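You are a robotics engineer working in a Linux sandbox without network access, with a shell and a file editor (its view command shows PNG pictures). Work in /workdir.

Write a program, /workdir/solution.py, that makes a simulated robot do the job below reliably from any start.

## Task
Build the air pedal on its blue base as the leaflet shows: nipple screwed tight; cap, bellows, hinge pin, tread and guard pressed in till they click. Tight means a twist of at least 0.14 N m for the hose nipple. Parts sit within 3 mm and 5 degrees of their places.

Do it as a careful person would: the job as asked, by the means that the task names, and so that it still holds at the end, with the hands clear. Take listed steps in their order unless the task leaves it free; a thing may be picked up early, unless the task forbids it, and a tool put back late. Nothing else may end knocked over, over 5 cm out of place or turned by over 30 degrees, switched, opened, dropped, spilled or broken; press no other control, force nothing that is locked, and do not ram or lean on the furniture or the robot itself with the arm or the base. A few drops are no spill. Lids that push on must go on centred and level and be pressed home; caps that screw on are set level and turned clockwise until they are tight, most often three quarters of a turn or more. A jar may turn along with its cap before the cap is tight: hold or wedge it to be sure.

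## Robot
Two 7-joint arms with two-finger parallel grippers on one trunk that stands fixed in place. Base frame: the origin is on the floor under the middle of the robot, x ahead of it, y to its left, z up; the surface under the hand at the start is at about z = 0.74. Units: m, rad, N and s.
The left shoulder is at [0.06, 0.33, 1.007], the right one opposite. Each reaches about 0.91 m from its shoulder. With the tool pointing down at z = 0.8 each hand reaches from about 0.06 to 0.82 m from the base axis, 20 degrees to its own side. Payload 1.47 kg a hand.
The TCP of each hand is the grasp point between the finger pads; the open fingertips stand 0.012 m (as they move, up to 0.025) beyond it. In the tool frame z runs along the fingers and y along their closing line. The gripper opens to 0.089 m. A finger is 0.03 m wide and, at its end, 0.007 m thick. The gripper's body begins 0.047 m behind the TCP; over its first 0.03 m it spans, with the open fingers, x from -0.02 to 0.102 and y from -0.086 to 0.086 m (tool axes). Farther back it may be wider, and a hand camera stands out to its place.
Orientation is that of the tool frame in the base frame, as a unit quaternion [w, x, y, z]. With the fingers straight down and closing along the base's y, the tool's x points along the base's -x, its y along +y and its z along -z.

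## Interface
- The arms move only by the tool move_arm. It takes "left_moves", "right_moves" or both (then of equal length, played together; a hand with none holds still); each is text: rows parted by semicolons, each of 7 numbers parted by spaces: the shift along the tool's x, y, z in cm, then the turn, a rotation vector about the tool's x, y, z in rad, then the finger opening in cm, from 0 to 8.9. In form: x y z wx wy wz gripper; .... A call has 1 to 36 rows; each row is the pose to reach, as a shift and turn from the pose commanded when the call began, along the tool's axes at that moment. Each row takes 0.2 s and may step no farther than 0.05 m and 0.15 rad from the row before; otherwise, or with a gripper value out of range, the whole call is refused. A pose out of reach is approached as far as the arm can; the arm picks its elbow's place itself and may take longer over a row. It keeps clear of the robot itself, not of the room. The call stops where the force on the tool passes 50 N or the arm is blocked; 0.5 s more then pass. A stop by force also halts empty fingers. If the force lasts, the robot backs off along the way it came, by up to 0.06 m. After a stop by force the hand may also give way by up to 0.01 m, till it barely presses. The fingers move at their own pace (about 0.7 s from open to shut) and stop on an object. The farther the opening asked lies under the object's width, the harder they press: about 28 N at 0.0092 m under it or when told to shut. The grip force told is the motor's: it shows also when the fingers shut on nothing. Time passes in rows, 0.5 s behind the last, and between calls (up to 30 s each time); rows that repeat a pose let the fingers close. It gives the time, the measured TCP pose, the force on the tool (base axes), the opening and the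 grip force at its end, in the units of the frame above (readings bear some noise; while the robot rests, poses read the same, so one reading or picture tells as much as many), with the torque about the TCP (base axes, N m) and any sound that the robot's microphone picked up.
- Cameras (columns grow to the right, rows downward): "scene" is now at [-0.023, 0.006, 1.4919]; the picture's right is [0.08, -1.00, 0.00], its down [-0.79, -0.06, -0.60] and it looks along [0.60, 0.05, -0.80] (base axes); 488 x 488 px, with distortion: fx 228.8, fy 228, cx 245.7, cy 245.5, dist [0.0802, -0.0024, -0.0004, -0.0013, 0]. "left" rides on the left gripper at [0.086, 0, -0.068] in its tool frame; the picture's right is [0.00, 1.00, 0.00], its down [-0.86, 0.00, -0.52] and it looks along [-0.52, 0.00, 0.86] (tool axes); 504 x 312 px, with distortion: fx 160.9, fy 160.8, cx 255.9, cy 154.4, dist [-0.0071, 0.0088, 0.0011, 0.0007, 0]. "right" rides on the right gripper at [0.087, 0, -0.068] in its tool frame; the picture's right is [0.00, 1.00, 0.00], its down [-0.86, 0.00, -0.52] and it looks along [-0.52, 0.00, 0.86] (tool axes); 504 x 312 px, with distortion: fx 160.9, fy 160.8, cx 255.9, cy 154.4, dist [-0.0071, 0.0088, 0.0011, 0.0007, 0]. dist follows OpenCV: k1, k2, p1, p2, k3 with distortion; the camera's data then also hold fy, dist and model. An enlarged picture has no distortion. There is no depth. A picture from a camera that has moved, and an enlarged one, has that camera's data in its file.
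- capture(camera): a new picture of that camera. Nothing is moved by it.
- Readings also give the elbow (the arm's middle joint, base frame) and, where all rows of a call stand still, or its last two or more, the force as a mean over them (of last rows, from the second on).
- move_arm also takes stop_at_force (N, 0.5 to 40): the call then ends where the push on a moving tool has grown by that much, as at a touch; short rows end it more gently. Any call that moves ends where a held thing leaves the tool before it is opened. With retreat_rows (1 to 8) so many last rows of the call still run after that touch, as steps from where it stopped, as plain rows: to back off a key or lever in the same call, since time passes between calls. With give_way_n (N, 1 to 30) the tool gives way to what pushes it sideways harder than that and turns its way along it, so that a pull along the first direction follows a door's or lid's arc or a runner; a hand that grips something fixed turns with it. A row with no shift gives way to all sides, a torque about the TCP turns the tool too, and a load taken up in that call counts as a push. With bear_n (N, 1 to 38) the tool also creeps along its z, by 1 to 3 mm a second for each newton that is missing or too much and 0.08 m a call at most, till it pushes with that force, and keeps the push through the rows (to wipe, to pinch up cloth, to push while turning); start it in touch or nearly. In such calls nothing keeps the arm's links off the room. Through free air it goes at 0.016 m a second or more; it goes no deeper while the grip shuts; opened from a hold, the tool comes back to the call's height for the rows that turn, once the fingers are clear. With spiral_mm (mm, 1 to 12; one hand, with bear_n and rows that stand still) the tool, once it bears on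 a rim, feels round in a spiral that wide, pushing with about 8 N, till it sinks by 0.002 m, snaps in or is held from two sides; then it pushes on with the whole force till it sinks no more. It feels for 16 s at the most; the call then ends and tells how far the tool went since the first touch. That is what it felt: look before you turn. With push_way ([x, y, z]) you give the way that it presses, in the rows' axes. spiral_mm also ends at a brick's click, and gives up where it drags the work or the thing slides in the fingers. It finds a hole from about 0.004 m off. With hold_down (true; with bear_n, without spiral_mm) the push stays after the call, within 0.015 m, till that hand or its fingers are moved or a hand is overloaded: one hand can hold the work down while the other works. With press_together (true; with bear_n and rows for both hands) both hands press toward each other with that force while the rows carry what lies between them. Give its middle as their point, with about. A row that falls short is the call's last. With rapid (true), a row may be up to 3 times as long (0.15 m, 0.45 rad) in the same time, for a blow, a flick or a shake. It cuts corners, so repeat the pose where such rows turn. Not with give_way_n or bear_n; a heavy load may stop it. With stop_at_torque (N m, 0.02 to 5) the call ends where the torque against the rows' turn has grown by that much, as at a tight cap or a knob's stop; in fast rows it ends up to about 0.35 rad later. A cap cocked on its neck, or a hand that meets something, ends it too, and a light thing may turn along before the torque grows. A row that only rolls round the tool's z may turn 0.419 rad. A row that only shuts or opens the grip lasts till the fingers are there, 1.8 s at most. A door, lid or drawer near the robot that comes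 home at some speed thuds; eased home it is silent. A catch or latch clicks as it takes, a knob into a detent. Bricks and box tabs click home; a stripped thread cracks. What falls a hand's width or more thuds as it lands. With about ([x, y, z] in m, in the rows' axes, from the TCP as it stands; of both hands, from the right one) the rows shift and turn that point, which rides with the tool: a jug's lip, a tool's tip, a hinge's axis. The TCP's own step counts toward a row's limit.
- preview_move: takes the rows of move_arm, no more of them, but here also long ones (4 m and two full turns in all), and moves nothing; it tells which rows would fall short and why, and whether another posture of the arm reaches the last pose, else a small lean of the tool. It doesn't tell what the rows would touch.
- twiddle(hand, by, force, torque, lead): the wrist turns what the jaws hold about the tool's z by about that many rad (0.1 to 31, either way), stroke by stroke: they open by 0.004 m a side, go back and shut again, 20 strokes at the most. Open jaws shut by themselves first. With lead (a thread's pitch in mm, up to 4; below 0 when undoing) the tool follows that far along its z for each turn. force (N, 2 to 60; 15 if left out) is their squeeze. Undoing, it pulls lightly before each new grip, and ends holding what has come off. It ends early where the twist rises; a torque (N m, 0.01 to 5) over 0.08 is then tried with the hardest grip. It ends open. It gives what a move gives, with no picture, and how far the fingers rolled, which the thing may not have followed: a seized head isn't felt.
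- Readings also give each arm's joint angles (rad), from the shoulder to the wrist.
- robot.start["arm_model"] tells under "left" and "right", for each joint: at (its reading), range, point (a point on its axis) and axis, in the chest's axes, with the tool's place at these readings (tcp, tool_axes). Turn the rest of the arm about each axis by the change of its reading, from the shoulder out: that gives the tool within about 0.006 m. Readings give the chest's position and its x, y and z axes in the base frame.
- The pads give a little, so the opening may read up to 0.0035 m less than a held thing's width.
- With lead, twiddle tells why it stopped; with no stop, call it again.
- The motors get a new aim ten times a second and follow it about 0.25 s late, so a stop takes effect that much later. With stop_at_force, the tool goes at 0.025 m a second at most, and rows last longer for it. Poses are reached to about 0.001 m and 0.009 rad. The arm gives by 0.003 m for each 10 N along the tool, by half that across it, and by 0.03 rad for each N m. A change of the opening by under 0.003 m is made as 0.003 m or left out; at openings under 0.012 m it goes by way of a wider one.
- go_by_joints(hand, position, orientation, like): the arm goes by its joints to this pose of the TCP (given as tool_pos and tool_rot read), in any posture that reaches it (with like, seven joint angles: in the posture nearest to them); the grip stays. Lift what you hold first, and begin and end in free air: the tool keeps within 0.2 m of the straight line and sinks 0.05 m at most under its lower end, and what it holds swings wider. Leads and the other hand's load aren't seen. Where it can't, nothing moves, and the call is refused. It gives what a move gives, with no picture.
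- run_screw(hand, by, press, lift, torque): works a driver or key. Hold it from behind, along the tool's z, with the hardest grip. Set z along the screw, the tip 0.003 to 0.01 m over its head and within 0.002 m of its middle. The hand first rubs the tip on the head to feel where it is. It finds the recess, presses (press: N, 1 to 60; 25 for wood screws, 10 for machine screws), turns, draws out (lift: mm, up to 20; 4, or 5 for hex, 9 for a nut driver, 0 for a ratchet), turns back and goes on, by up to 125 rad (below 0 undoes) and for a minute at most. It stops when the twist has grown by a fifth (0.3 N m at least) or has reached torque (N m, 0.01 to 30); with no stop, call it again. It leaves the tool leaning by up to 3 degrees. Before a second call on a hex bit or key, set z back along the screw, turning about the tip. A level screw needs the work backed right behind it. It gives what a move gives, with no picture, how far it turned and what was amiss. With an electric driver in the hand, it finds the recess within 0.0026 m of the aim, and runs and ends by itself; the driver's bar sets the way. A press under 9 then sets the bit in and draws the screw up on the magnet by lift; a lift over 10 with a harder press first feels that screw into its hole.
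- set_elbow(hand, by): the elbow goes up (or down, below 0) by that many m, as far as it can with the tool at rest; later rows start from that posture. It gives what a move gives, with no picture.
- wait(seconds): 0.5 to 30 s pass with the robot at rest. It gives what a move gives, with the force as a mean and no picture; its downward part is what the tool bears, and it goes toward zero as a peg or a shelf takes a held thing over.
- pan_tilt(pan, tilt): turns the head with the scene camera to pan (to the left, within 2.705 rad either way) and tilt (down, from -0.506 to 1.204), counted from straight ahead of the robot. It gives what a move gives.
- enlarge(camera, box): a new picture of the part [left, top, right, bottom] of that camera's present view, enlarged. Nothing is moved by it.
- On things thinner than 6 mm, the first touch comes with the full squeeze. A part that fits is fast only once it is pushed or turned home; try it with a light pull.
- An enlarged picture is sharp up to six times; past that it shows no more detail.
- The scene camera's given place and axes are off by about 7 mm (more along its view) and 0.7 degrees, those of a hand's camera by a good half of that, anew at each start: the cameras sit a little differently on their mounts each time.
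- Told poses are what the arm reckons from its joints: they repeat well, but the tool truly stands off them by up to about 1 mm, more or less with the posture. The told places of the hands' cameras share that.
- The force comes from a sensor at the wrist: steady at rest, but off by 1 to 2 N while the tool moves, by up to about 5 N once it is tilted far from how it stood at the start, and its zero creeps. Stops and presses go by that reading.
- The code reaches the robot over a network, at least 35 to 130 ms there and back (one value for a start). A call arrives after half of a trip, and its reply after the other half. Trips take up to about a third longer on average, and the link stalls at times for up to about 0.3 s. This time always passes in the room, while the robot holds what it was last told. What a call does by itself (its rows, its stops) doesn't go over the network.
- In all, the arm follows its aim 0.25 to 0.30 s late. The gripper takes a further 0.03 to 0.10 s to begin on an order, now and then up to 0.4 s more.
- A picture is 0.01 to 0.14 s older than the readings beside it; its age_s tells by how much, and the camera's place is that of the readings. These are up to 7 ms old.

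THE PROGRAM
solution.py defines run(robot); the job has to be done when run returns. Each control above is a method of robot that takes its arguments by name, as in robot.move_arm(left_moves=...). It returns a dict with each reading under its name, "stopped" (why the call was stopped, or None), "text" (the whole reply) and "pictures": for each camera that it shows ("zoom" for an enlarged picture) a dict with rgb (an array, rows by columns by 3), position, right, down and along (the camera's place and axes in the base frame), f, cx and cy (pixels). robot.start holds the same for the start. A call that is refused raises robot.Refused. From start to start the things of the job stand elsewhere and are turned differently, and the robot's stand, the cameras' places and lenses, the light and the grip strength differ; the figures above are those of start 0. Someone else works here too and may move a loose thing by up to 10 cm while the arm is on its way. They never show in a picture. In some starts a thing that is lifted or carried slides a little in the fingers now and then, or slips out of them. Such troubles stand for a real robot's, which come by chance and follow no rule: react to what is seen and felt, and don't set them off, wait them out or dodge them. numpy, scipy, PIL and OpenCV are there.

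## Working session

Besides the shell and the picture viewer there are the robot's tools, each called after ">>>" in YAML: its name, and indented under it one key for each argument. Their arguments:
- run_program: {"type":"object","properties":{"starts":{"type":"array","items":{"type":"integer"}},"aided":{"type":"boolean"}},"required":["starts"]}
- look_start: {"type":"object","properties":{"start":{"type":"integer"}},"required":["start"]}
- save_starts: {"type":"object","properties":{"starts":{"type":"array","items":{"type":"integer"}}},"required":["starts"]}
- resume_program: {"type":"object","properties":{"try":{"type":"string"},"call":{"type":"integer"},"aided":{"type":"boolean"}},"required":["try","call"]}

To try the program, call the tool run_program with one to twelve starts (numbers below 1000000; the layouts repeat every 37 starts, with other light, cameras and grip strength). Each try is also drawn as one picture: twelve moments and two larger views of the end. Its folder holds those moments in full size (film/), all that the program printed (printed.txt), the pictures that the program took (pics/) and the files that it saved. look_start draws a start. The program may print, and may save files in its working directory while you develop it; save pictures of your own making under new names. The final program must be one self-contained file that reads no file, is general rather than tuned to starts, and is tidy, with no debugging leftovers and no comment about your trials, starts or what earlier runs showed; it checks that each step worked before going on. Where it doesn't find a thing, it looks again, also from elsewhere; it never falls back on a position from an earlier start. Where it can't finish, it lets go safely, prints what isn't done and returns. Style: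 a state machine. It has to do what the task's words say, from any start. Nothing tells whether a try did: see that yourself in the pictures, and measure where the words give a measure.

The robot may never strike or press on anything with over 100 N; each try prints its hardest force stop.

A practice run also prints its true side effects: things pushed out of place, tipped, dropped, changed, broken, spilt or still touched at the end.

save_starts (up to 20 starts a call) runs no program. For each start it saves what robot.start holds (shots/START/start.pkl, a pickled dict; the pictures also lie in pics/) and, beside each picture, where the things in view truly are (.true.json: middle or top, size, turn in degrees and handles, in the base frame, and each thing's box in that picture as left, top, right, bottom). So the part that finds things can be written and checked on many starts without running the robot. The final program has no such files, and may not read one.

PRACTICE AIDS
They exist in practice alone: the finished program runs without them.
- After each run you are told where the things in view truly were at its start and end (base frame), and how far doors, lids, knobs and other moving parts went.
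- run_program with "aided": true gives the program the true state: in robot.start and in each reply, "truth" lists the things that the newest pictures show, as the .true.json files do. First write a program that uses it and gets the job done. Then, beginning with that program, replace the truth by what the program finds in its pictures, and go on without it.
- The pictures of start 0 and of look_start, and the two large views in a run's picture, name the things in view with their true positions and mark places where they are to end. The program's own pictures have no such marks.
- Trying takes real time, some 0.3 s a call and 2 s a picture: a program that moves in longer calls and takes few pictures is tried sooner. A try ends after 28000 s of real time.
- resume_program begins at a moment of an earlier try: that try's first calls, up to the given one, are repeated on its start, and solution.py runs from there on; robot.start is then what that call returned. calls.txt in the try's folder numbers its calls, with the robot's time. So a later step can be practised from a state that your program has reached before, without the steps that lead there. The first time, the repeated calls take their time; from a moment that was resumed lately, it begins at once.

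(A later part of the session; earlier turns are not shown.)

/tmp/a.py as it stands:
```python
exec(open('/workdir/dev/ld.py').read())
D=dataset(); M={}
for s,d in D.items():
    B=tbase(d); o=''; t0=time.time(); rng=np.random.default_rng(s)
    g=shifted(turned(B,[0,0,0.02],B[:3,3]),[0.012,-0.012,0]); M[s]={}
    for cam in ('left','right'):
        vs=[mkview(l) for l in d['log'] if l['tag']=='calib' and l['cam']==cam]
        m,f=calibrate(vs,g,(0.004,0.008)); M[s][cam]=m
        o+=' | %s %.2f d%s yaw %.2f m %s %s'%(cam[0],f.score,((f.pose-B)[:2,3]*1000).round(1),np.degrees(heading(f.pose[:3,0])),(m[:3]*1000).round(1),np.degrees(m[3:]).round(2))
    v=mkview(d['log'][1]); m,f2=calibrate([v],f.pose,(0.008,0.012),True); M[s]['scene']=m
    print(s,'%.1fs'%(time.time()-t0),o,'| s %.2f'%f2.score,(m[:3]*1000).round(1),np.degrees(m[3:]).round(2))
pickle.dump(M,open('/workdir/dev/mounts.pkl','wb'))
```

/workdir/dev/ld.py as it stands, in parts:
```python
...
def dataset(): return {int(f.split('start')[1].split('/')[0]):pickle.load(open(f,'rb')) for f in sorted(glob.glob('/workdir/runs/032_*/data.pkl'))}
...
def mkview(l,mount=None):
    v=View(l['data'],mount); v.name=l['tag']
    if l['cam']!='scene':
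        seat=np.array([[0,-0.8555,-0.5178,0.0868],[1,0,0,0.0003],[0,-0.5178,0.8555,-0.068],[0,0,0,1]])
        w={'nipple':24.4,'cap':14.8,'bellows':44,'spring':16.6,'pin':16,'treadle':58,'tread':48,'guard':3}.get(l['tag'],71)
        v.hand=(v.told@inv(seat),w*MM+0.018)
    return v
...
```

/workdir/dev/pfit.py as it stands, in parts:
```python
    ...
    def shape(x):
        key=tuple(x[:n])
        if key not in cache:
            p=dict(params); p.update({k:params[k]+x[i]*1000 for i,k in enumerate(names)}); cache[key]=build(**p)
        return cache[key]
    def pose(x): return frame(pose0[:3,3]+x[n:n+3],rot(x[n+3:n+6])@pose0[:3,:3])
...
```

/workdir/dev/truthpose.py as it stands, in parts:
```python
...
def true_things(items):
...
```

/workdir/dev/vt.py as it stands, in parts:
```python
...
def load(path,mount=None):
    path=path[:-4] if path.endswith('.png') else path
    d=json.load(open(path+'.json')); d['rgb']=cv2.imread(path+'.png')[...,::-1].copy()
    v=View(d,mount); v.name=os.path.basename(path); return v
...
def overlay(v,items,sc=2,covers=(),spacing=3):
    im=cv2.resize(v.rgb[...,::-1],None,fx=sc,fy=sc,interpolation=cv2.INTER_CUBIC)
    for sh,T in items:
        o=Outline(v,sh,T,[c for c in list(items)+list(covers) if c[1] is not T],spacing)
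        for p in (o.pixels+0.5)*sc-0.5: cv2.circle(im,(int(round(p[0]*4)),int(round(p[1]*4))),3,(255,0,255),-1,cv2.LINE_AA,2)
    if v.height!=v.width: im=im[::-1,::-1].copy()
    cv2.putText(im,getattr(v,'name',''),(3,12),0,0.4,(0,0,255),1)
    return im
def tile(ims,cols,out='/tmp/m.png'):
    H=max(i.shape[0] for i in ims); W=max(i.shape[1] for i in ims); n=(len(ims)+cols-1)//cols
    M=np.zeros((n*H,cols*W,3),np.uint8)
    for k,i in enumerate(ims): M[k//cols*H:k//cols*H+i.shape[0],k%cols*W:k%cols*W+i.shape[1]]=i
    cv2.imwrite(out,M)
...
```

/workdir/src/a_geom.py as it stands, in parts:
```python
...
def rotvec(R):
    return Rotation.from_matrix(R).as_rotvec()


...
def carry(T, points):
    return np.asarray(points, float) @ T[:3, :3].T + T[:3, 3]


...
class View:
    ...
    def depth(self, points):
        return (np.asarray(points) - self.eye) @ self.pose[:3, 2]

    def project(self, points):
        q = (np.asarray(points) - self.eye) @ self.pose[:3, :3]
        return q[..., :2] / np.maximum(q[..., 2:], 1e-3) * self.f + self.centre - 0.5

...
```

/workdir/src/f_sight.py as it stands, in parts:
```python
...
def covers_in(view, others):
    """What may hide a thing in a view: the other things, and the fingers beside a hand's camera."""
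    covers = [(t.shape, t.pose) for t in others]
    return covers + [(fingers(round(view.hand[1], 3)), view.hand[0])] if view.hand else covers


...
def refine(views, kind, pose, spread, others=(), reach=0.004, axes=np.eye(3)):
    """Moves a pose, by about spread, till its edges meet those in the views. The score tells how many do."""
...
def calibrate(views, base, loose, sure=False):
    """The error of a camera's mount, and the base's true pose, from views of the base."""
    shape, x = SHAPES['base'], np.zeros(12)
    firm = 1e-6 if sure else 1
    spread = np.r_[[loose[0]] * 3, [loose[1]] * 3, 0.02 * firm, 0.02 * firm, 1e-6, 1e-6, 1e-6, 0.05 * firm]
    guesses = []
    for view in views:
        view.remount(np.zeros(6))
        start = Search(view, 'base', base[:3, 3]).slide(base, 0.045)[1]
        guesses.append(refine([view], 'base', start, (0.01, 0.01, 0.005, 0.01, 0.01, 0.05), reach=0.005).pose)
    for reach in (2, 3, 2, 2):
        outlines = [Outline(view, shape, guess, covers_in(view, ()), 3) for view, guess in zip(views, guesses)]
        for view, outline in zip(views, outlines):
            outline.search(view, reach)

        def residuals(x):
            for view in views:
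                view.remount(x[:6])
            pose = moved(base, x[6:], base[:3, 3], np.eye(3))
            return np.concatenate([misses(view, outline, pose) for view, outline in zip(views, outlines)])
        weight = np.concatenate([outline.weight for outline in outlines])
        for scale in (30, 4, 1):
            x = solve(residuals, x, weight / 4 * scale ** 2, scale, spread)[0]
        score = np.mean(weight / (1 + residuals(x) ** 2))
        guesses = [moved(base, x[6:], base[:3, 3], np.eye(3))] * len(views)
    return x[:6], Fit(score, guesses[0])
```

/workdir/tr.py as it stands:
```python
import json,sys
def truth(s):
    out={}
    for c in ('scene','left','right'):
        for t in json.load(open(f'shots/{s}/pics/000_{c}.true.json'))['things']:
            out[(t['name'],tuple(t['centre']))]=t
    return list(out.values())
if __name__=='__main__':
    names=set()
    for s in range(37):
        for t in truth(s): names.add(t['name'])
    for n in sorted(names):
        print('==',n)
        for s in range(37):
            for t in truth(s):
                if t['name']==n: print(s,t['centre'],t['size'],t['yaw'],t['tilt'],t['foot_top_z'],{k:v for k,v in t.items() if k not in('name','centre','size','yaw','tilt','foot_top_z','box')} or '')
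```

View /tmp/m.png

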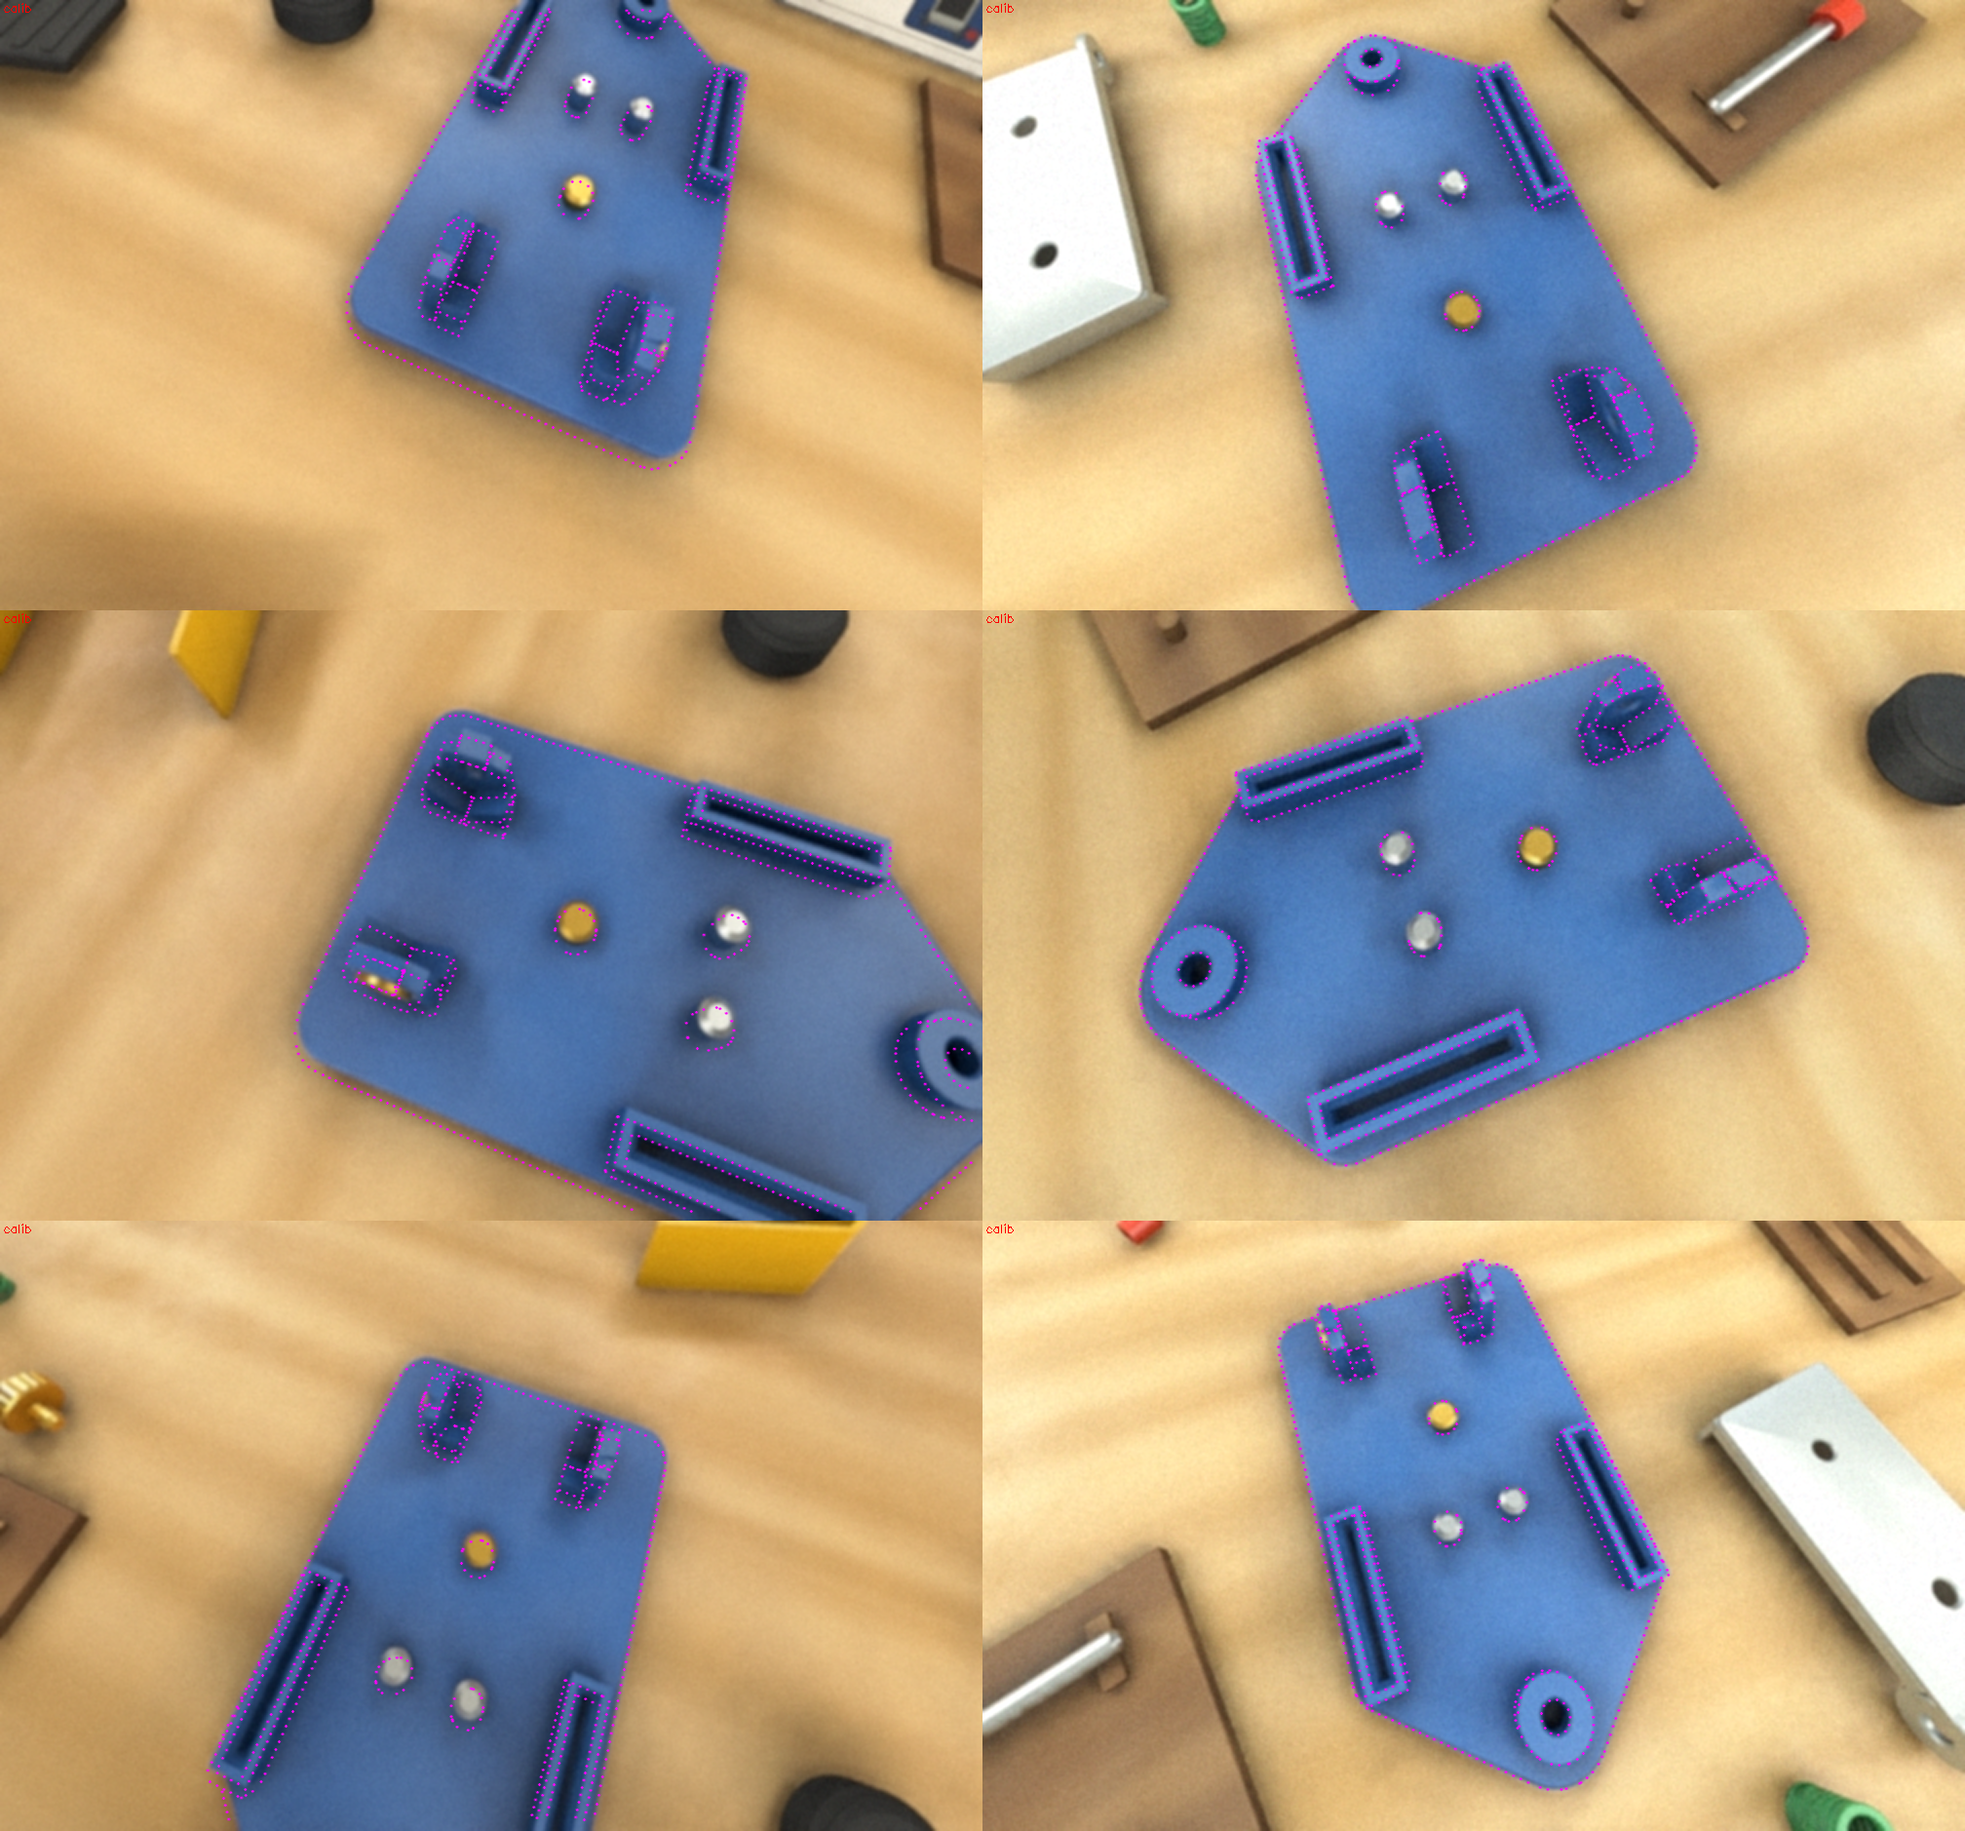

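```bash
cd /workdir; sed -i 's/for reach in (2, 3, 2, 2):/for reach in (2, 7, 5, 3, 2, 2):/' src/f_sight.py; python3 /tmp/a.py; cat dev/pfit.py
```

```text
3701 2.5s  | l 0.73 d[0.2 0.5] yaw 0.20 m [-0.4  0.4  0. ] [0.18 0.09 0.05] | r 0.76 d[ 0.5 -0.1] yaw -0.19 m [2.2 1.2 1.2] [-0.05 -0.16 -0.16] | s 0.80 [-3.5 -2.8 13.2] [-0.23 -0.59 -0.44]
3702 2.4s  | l 0.78 d[-0.7  0.2] yaw 0.32 m [1.6 3.8 1.1] [0.34 0.03 0.04] | r 0.71 d[ 0.2 -0.3] yaw 0.17 m [-1.9  2.3 -6. ] [-0.01 -0.32 -0.13] | s 0.75 [ 2.5  3.3 -4.6] [ 0.22 -0.57  0.22]
3707 2.1s  | l 0.79 d[-0.3 -1.4] yaw -0.45 m [-1.1 -2.5 -7.1] [ 0.1  -0.15 -0.12] | r 0.81 d[-0.1 -1.8] yaw 0.13 m [-0.4  1.9 -4.5] [-0.12  0.31  0.16] | s 0.81 [ 4.2 -0.6 20.5] [ 0.51  0.28 -0.11]
3709 2.4s  | l 0.75 d[1.  0.3] yaw 0.15 m [0.8 0.8 1.1] [-0.18  0.27  0.11] | r 0.76 d[1.1 0.4] yaw 0.14 m [-0.3  1.7  0.4] [-0.14 -0.42 -0.31] | s 0.81 [ 1.3  3.8 -3.7] [-0.15  0.24 -0.44]
3710 1.8s  | l 0.67 d[-0.5  0.5] yaw 0.51 m [0.7 3.9 2.2] [-0.23  0.23 -0.16] | r 0.77 d[-0.2  1. ] yaw 0.17 m [-0.8 -1.5 -2.7] [0.38 0.14 0.06] | s 0.77 [ -1.5   2.2 -23.3] [ 0.61 -0.05  0.18]
3712 2.2s  | l 0.75 d[ 0.5 -0.1] yaw 0.28 m [-3.7 -4.2  3.8] [0.06 0.09 0.07] | r 0.77 d[-0.5 -0.3] yaw -0.08 m [ 1.1  5.8 -0.1] [ 0.03 -0.03  0.17] | s 0.78 [ -2.   -1.7 -12.2] [0.91 0.25 0.19]
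3717 1.9s  | l 0.77 d[ 0.3 -0.4] yaw -0.11 m [ 2.4 -1.6 -0.8] [ 0.1   0.04 -0.03] | r 0.78 d[ 0.4 -1.2] yaw -0.15 m [ 0.3 -2.7  8. ] [-0.25  0.36  0.18] | s 0.77 [0.5 0.4 4.6] [-0.1   0.36  0.17]
3721 1.7s  | l 0.75 d[1.9 0.6] yaw 0.18 m [-2.3  1.6  8.2] [0.54 0.33 0.01] | r 0.70 d[ 0.7 -0.4] yaw -0.35 m [-0.1  4.2  1. ] [0.3  0.09 0.05] | s 0.78 [-1.5 -5.7 -0.8] [ 0.38 -0.03  0.01]
3723 1.7s  | l 0.77 d[-0.1  0.2] yaw 0.13 m [-1.4  3.2 -0.6] [-0.03  0.12  0.08] | r 0.76 d[-0.6 -0.4] yaw 0.20 m [-2.8  3.1 -1.7] [ 0.06 -0.06 -0.01] | s 0.81 [ 3.  -1.4 -1.6] [-0.08  0.49  0.38]
3728 2.0s  | l 0.81 d[0.5 1. ] yaw -0.24 m [ 0.9 -3.2 -3.4] [0.13 0.17 0.02] | r 0.77 d[0.4 0.1] yaw -0.22 m [-2.8  2.1  2.6] [-0.17 -0.32 -0.08] | s 0.58 [ -0.6 -14.5  -1.9] [-0.04 -0.53  0.09]
3733 1.8s  | l 0.81 d[1.4 0.1] yaw 0.09 m [2.9 2.1 1.5] [-0.11  0.14  0.01] | r 0.75 d[ 2.  -0.6] yaw 0.36 m [ 3.5 -0.2 -0. ] [ 0.08 -0.34 -0.28] | s 0.78 [ -2.8  -3.6 -13.9] [ 0.3  -0.03 -0.18]
3736 1.8s  | l 0.74 d[-0.4  0.2] yaw 0.48 m [ 3.4 -4.3 -0.9] [-0.33  0.14  0.04] | r 0.79 d[-1.3  0.3] yaw -0.02 m [ 1.4 -1.5 -9.4] [ 0.46  0.02 -0.02] | s 0.78 [ 3.3 -0.8 12.3] [-0.31  0.28 -0.32]
exec(open('/workdir/dev/vt.py').read())
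def pfit(build,params,fixed,views,mounts,pose0,free_mount=True,reaches=(10,6,4,3,2,2),pv=0.0004,pose_sd=(3,3,0.3,0.001,0.001,0.05),verbose=True,psd=2.0):
    """views: list of (view, mount index). returns params, pose, mounts"""
    names=[k for k in params if k not in fixed]; n=len(names); nm=len(mounts); nv=len(views)
    x=np.zeros(n+6+6*nm+3*nv)
    spread=np.r_[[psd*MM]*n,np.array(pose_sd)*[MM,MM,MM,1,1,1],([0.004]*3+[0.007]*3 if free_mount else [1e-7]*6)*nm,[pv]*(3*nv)]
    cache={}
    def shape(x):
        key=tuple(x[:n])
        if key not in cache:
            p=dict(params); p.update({k:params[k]+x[i]*1000 for i,k in enumerate(names)}); cache[key]=build(**p)
        return cache[key]
    def pose(x): return frame(pose0[:3,3]+x[n:n+3],rot(x[n+3:n+6])@pose0[:3,:3])
    def setv(x):
        for i,(v,m) in enumerate(views):
            v.remount(mounts[m]+x[n+6+6*m:n+12+6*m]); v.eye=v.eye+x[n+6+6*nm+3*i:][:3]
    for reach in reaches:
        setv(x); sh=shape(x); T=pose(x); outs=[]
        for v,m in views:
            o=Outline(v,sh,T,(),4); o.search(v,reach); outs.append(o)
        def res(x):
            setv(x); sh=shape(x); T=pose(x)
            return np.concatenate([np.sum((v.project(carry(T,o.on(sh.corners)))-o.found)*o.normals,1) for (v,m),o in zip(views,outs)])
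        w=np.concatenate([o.weight for o in outs])
        x,C=solve(res,x,w,max(reach/3,0.7),spread)
        r=res(x)
        if verbose: print(reach,len(r),'med',np.median(np.abs(r[w>0.5])))
    p=dict(params); p.update({k:round(params[k]+x[i]*1000,2) for i,k in enumerate(names)})
    print({k:float(v) for k,v in p.items()}); T=pose(x); print('pose',T[:3,3],np.degrees(rotvec(T[:3,:3])))
    ms=[mounts[m]+x[n+6+6*m:n+12+6*m] for m in range(nm)]; print('mounts',[m*1000 for m in ms]); 
    if verbose: print('view offs',(x[n+6+6*nm:]*1000).reshape(-1,3).round(2).tolist())
    setv(x)
    return shape(x),T,ms
```

```bash
cd /workdir; python3 - <<'E'
p='src/f_sight.py'; s=open(p).read()
s=s.replace("spread = np.r_[[loose[0]] * 3, [loose[1]] * 3, 0.02","spread = np.r_[np.multiply(loose, (0.007, 0.007, 0.014, 0.012, 0.012, 0.012)), 0.02")
s=s.replace("(0.01, 0.01, 0.005, 0.01, 0.01, 0.05), reach=0.005)","(0.02, 0.02, 0.02, 0.01, 0.01, 0.05), reach=0.007)")
open(p,'w').write(s)
E
sed -i 's/(0.004,0.008)/0.55/; s/(0.008,0.012)/1/' /tmp/a.py; python3 /tmp/a.py | cut -c1-30,68-80,125-200
cat > /tmp/b.py <<'E'
exec(open('/workdir/dev/ld.py').read())
D=dataset(); M=pickle.load(open('dev/mounts.pkl','rb'))
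def views(kind):
    for s,d in D.items():
        th=true_things(d['items'])
        for l in d['log']:
            if l['tag']==kind:
                v=mkview(l,M[s][l['cam']]); v.name=str(s)
                c=[t for t in true_things(l['truth'])+th if t.kind==kind]
                t=min(c,key=lambda t:np.linalg.norm(v.project(t.middle)-[252,156]))
                yield s,v,t,th
if __name__=='__main__':
  ims=[]
  for kind in sys.argv[1:]:
    for s,v,t,th in views(kind):
        f=refine([v],kind,t.pose,(0.003,0.003,0.0003,0.02,0.02,0.1))
        print(kind,s,'%.2f'%f.score,((carry(f.pose,t.shape.middle)-t.middle)*1000).round(1),np.degrees(rotvec(f.pose[:3,:3]@t.pose[:3,:3].T)).round(1))
        im=overlay(v,[(t.shape,f.pose)],2,covers=covers_in(v,()),spacing=4); c=v.project(t.middle); c=(np.array([504,312])-c)*2
        h=int(min(300,t.shape.radius*v.f/v.depth(t.middle)*2.2)); x0=int(np.clip(c[0]-h,0,1008-2*h)); y0=int(np.clip(c[1]-h,0,624-2*h))
        ims.append(cv2.resize(im[y0:y0+2*h,x0:x0+2*h],(400,400),interpolation=cv2.INTER_AREA))
  tile(ims,5)
E
cp /tmp/b.py dev/hv.py; python3 /tmp/b.py nipple cap
```

```text
3701 2.5s  | l 0.73 d[0.2 0.4]09 0.05] | r [-0.05 -0.16 -0.14] | s 0.80 [-3.  -1.6 14. ] [-0.16 -0.62 -0.4 ]
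3702 2.3s  | l 0.78 d[-0.7  0.3 0.03] | r 0 [-0.01 -0.3  -0.13] | s 0.74 [ 2.3  2.6 -5.2] [ 0.18 -0.56  0.2 ]
3707 2.0s  | l 0.79 d[-0.3 -1.8 -0.15 -0.119 -4.5] [-0.13  0.3   0.16] | s 0.81 [ 3.1  0.3 21.8] [ 0.56  0.36 -0.14]
3709 1.8s  | l 0.75 d[1.  0.3]6  0.12] | r [-0.13 -0.41 -0.29] | s 0.80 [ 1.   3.1 -4.1] [-0.19  0.26 -0.45]
3710 1.7s  | l 0.67 d[-0.5  0..18 -0.09] | .7] [0.36 0.13 0.07] | s 0.78 [ -1.1   0.2 -26.2] [ 0.5  -0.08  0.21]
3712 2.2s  | l 0.75 d[ 0.5 -0.0.09 0.07] | 0.1] [ 0.03 -0.01  0.13] | s 0.78 [ -1.1  -1.9 -13.2] [0.9  0.2  0.18]
3717 2.4s  | l 0.77 d[ 0.3 -0.   0.04 -0.02.7  8. ] [-0.24  0.34  0.18] | s 0.77 [0.6 0.7 4.9] [-0.08  0.35  0.17]
3721 2.4s  | l 0.75 d[1.9 0.6]31 0.04] | r  ] [0.29 0.08 0.05] | s 0.78 [-1.4 -5.2 -0.7] [ 0.41 -0.04  0.01]
3723 2.2s  | l 0.77 d[-0.1  0.  0.12  0.08] -1.7] [ 0.05 -0.05 -0.01] | s 0.82 [ 2.7 -1.4 -1.7] [-0.07  0.5   0.35]
3728 2.4s  | l 0.82 d[0.5 1. ].16 0.03] | r] [-0.16 -0.29 -0.1 ] | s 0.54 [-5.2 -1.1 21.7] [ 0.69 -0.5   0.15]
3733 2.0s  | l 0.81 d[1.4 0.1]3  0.02] | r ] [ 0.08 -0.33 -0.26] | s 0.78 [ -2.4  -4.1 -14.8] [ 0.28 -0.05 -0.16]
3736 1.9s  | l 0.74 d[-0.4  0.  0.13  0.04]6 -9.5] [ 0.43  0.01 -0.02] | s 0.78 [ 3.  -0.3 13. ] [-0.28  0.29 -0.31]
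nipple 3701 0.69 [0.6 0.1 0.1] [0.  0.  0.4]
nipple 3702 0.68 [ 0.1 -1.1  0. ] [ 0.  -0.2 -0.3]
nipple 3707 0.79 [ 0.  -2.6  0.1] [ 0.   0.3 -0.5]
nipple 3709 0.78 [ 1.6 -0.1 -0.1] [0.  0.  1.3]
nipple 3710 0.76 [-0.8  1.2  0. ] [-0.6  0.1  0.5]
nipple 3717 0.78 [-0.5 -0.6  0.1] [ 0.3 -0.1 -0.3]
nipple 3721 0.78 [ 1.8 -1.2 -0. ] [ 0.1  0.3 -0.4]
nipple 3723 0.68 [-0.1  0.3  0.1] [-0.1 -0.1 -0.4]
nipple 3728 0.80 [-0.2  0.8 -0. ] [-0.5 -0.1  0.8]
nipple 3736 0.77 [-1.6 -0.   0.1] [ 0.1  0.2 -0.4]
cap 3701 0.90 [ 0.6 -0.3  0.1] [-0.1  0.1  0.1]
cap 3702 0.93 [ 0.8 -0.8  0. ] [ 0.  -0.1  0.1]
cap 3707 0.90 [-1.3 -2.7  0.1] [-0.2  0.2 -0.1]
cap 3709 0.88 [1.8 0.9 0.1] [ 0.2 -0.1  0.1]
cap 3710 0.91 [-1.   0.4  0. ] [-0.   0.1  0.3]
cap 3712 0.83 [-0.1 -0.3 -0. ] [-0.6 -0.2  0.2]
cap 3717 0.89 [-0.1 -0.3  0. ] [-0.2 -0.   0.3]
cap 3723 0.92 [-0.7 -0.8  0. ] [0.  0.  0.6]
cap 3728 0.93 [-0.5 -0.5 -0. ] [ 0.1  0.  -0.5]
cap 3733 0.92 [ 2.4 -1.  -0. ] [ 0.1  0.1 -0.2]
cap 3736 0.90 [-1.3  0.9  0. ] [ 0.2 -0.   0.3]
```

View /tmp/m.png

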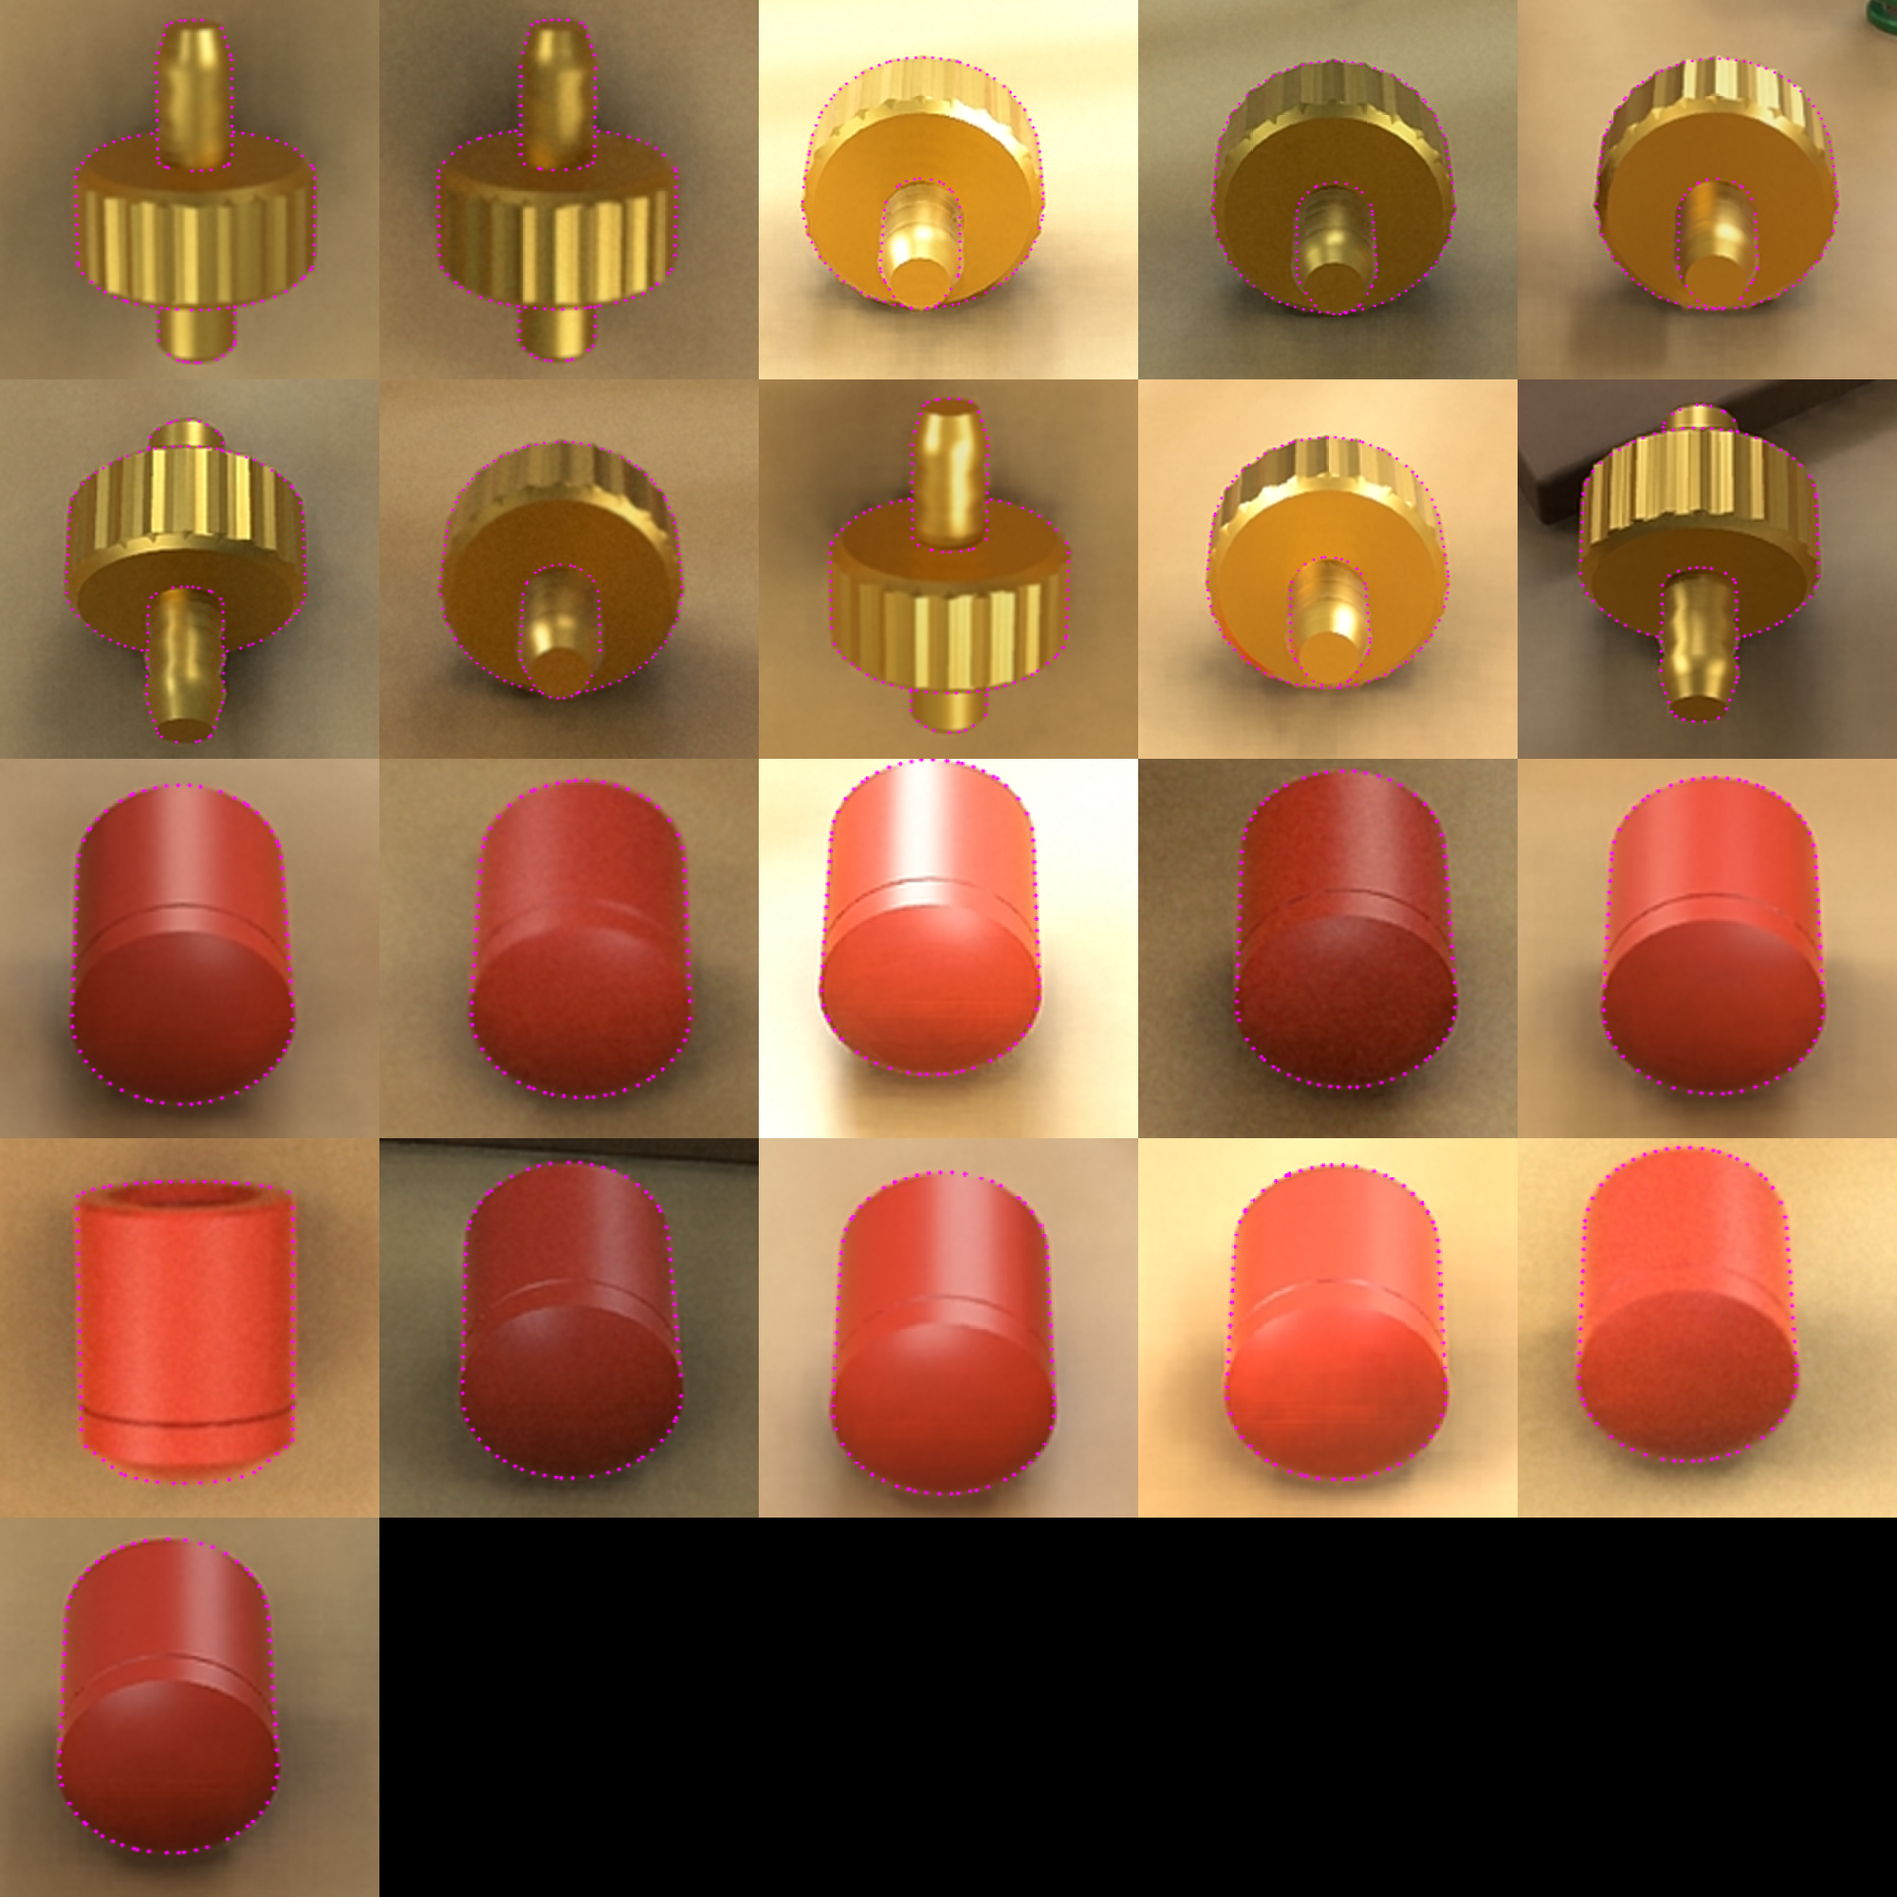

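```bash
cd /workdir; sed -i 's/(400,400)/(320,320)/; s/tile(ims,5)/tile(ims,6)/' dev/hv.py; python3 dev/hv.py bellows spring | awk '{printf "%s; ", $0} END {print ""}'
```

```text
bellows 3701 0.88 [1.  0.8 0.2] [0.  0.  0.3]; bellows 3702 0.91 [-0.2 -0.5  0.1] [-0.2  0.   0.8]; bellows 3707 0.87 [-0.  -1.1  0.2] [-0.1  0.1  1. ]; bellows 3709 0.97 [0.8 0.4 0.2] [-0.2 -0.5  1.8]; bellows 3710 0.91 [-1.2 -0.8  0.1] [-0.2  0.1 -1.3]; bellows 3712 0.94 [-0.2  0.1  0.1] [ 0.2 -0.1 -0.7]; bellows 3717 0.87 [ 0.9 -0.4  0.3] [-0.   0.1 -1.3]; bellows 3721 0.93 [1.6 0.2 0.1] [-0.  -0.2 -0.7]; bellows 3723 0.90 [-0.6  0.2  0.1] [-0.   0.1 -0.5]; bellows 3728 0.91 [ 0.2 -0.1  0.2] [ 0.2 -0.2 -1.1]; bellows 3733 0.90 [0.7 0.3 0.2] [-0.1 -0.1  0.9]; bellows 3736 0.88 [-0.2  0.8  0.2] [-0.1  0.1 -1. ]; spring 3701 0.18 [ 0.9 -0.3 -0. ] [ 0.  -0.   0.7]; spring 3701 0.90 [ 0.1 -0.2  0. ] [-0.2 -0.3  0.4]; spring 3702 0.91 [ 0.2 -0.4 -0. ] [ 0.1 -0.3 -1. ]; spring 3702 0.91 [ 0.8 -1.  -0. ] [ 0.1 -0.4 -1.1]; spring 3707 0.53 [ 0.2 -0.7 -0. ] [-0.   0.   0.2]; spring 3707 0.93 [-0.2 -1.9  0. ] [0.6 0.1 0.1]; spring 3709 0.92 [ 1.3 -0.1  0. ] [ 0.9 -0.4  0.1]; spring 3709 0.91 [1.5 0.  0. ] [-0.5 -0.4 -0.1]; spring 3710 0.92 [-0.   1.1  0. ] [0.6 0.5 0.2]; spring 3710 0.92 [-0.4  0.9  0. ] [ 0.6 -0.2 -0.1]; spring 3712 0.93 [-0.2 -0.7  0. ] [ 0.8  0.1 -0.3]; spring 3712 0.91 [-0.2 -0.2  0. ] [-0.8 -0.1 -0.3]; spring 3717 0.91 [ 0.3 -0.4  0. ] [ 0.7 -0.1  0.3]; spring 3717 0.92 [-0.4  0.1  0. ] [ 0.7 -0.4  0.2]; spring 3721 0.90 [ 0.8 -0.9  0. ] [ 0.4  0.1 -0.6]; spring 3721 0.89 [0.1 0.2 0. ] [ 0.3  0.1 -0.4]; spring 3723 0.91 [-0.2 -0.6  0. ] [0.6 0.1 0.1]; spring 3723 0.93 [-0.3  0.3  0. ] [ 0.3 -0.6  0.1]; spring 3728 0.90 [0.8 0.9 0. ] [ 0.2 -0.9  0.7]; spring 3728 0.91 [-0.1  0.1  0.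 ] [ 0.5 -0.4 -0.3]; spring 3733 0.92 [ 1.2 -1.1  0.1] [ 0.3 -0.9 -0.7]; spring 3733 0.90 [1.2 0.5 0.1] [-0.4 -0.9  0.5]; spring 3736 0.90 [-1.2  0.8  0.1] [ 0.6 -0.4 -0.6]; spring 3736 0.92 [-0.8 -0.   0. ] [-0.3  0.7 -0.1]; 
```

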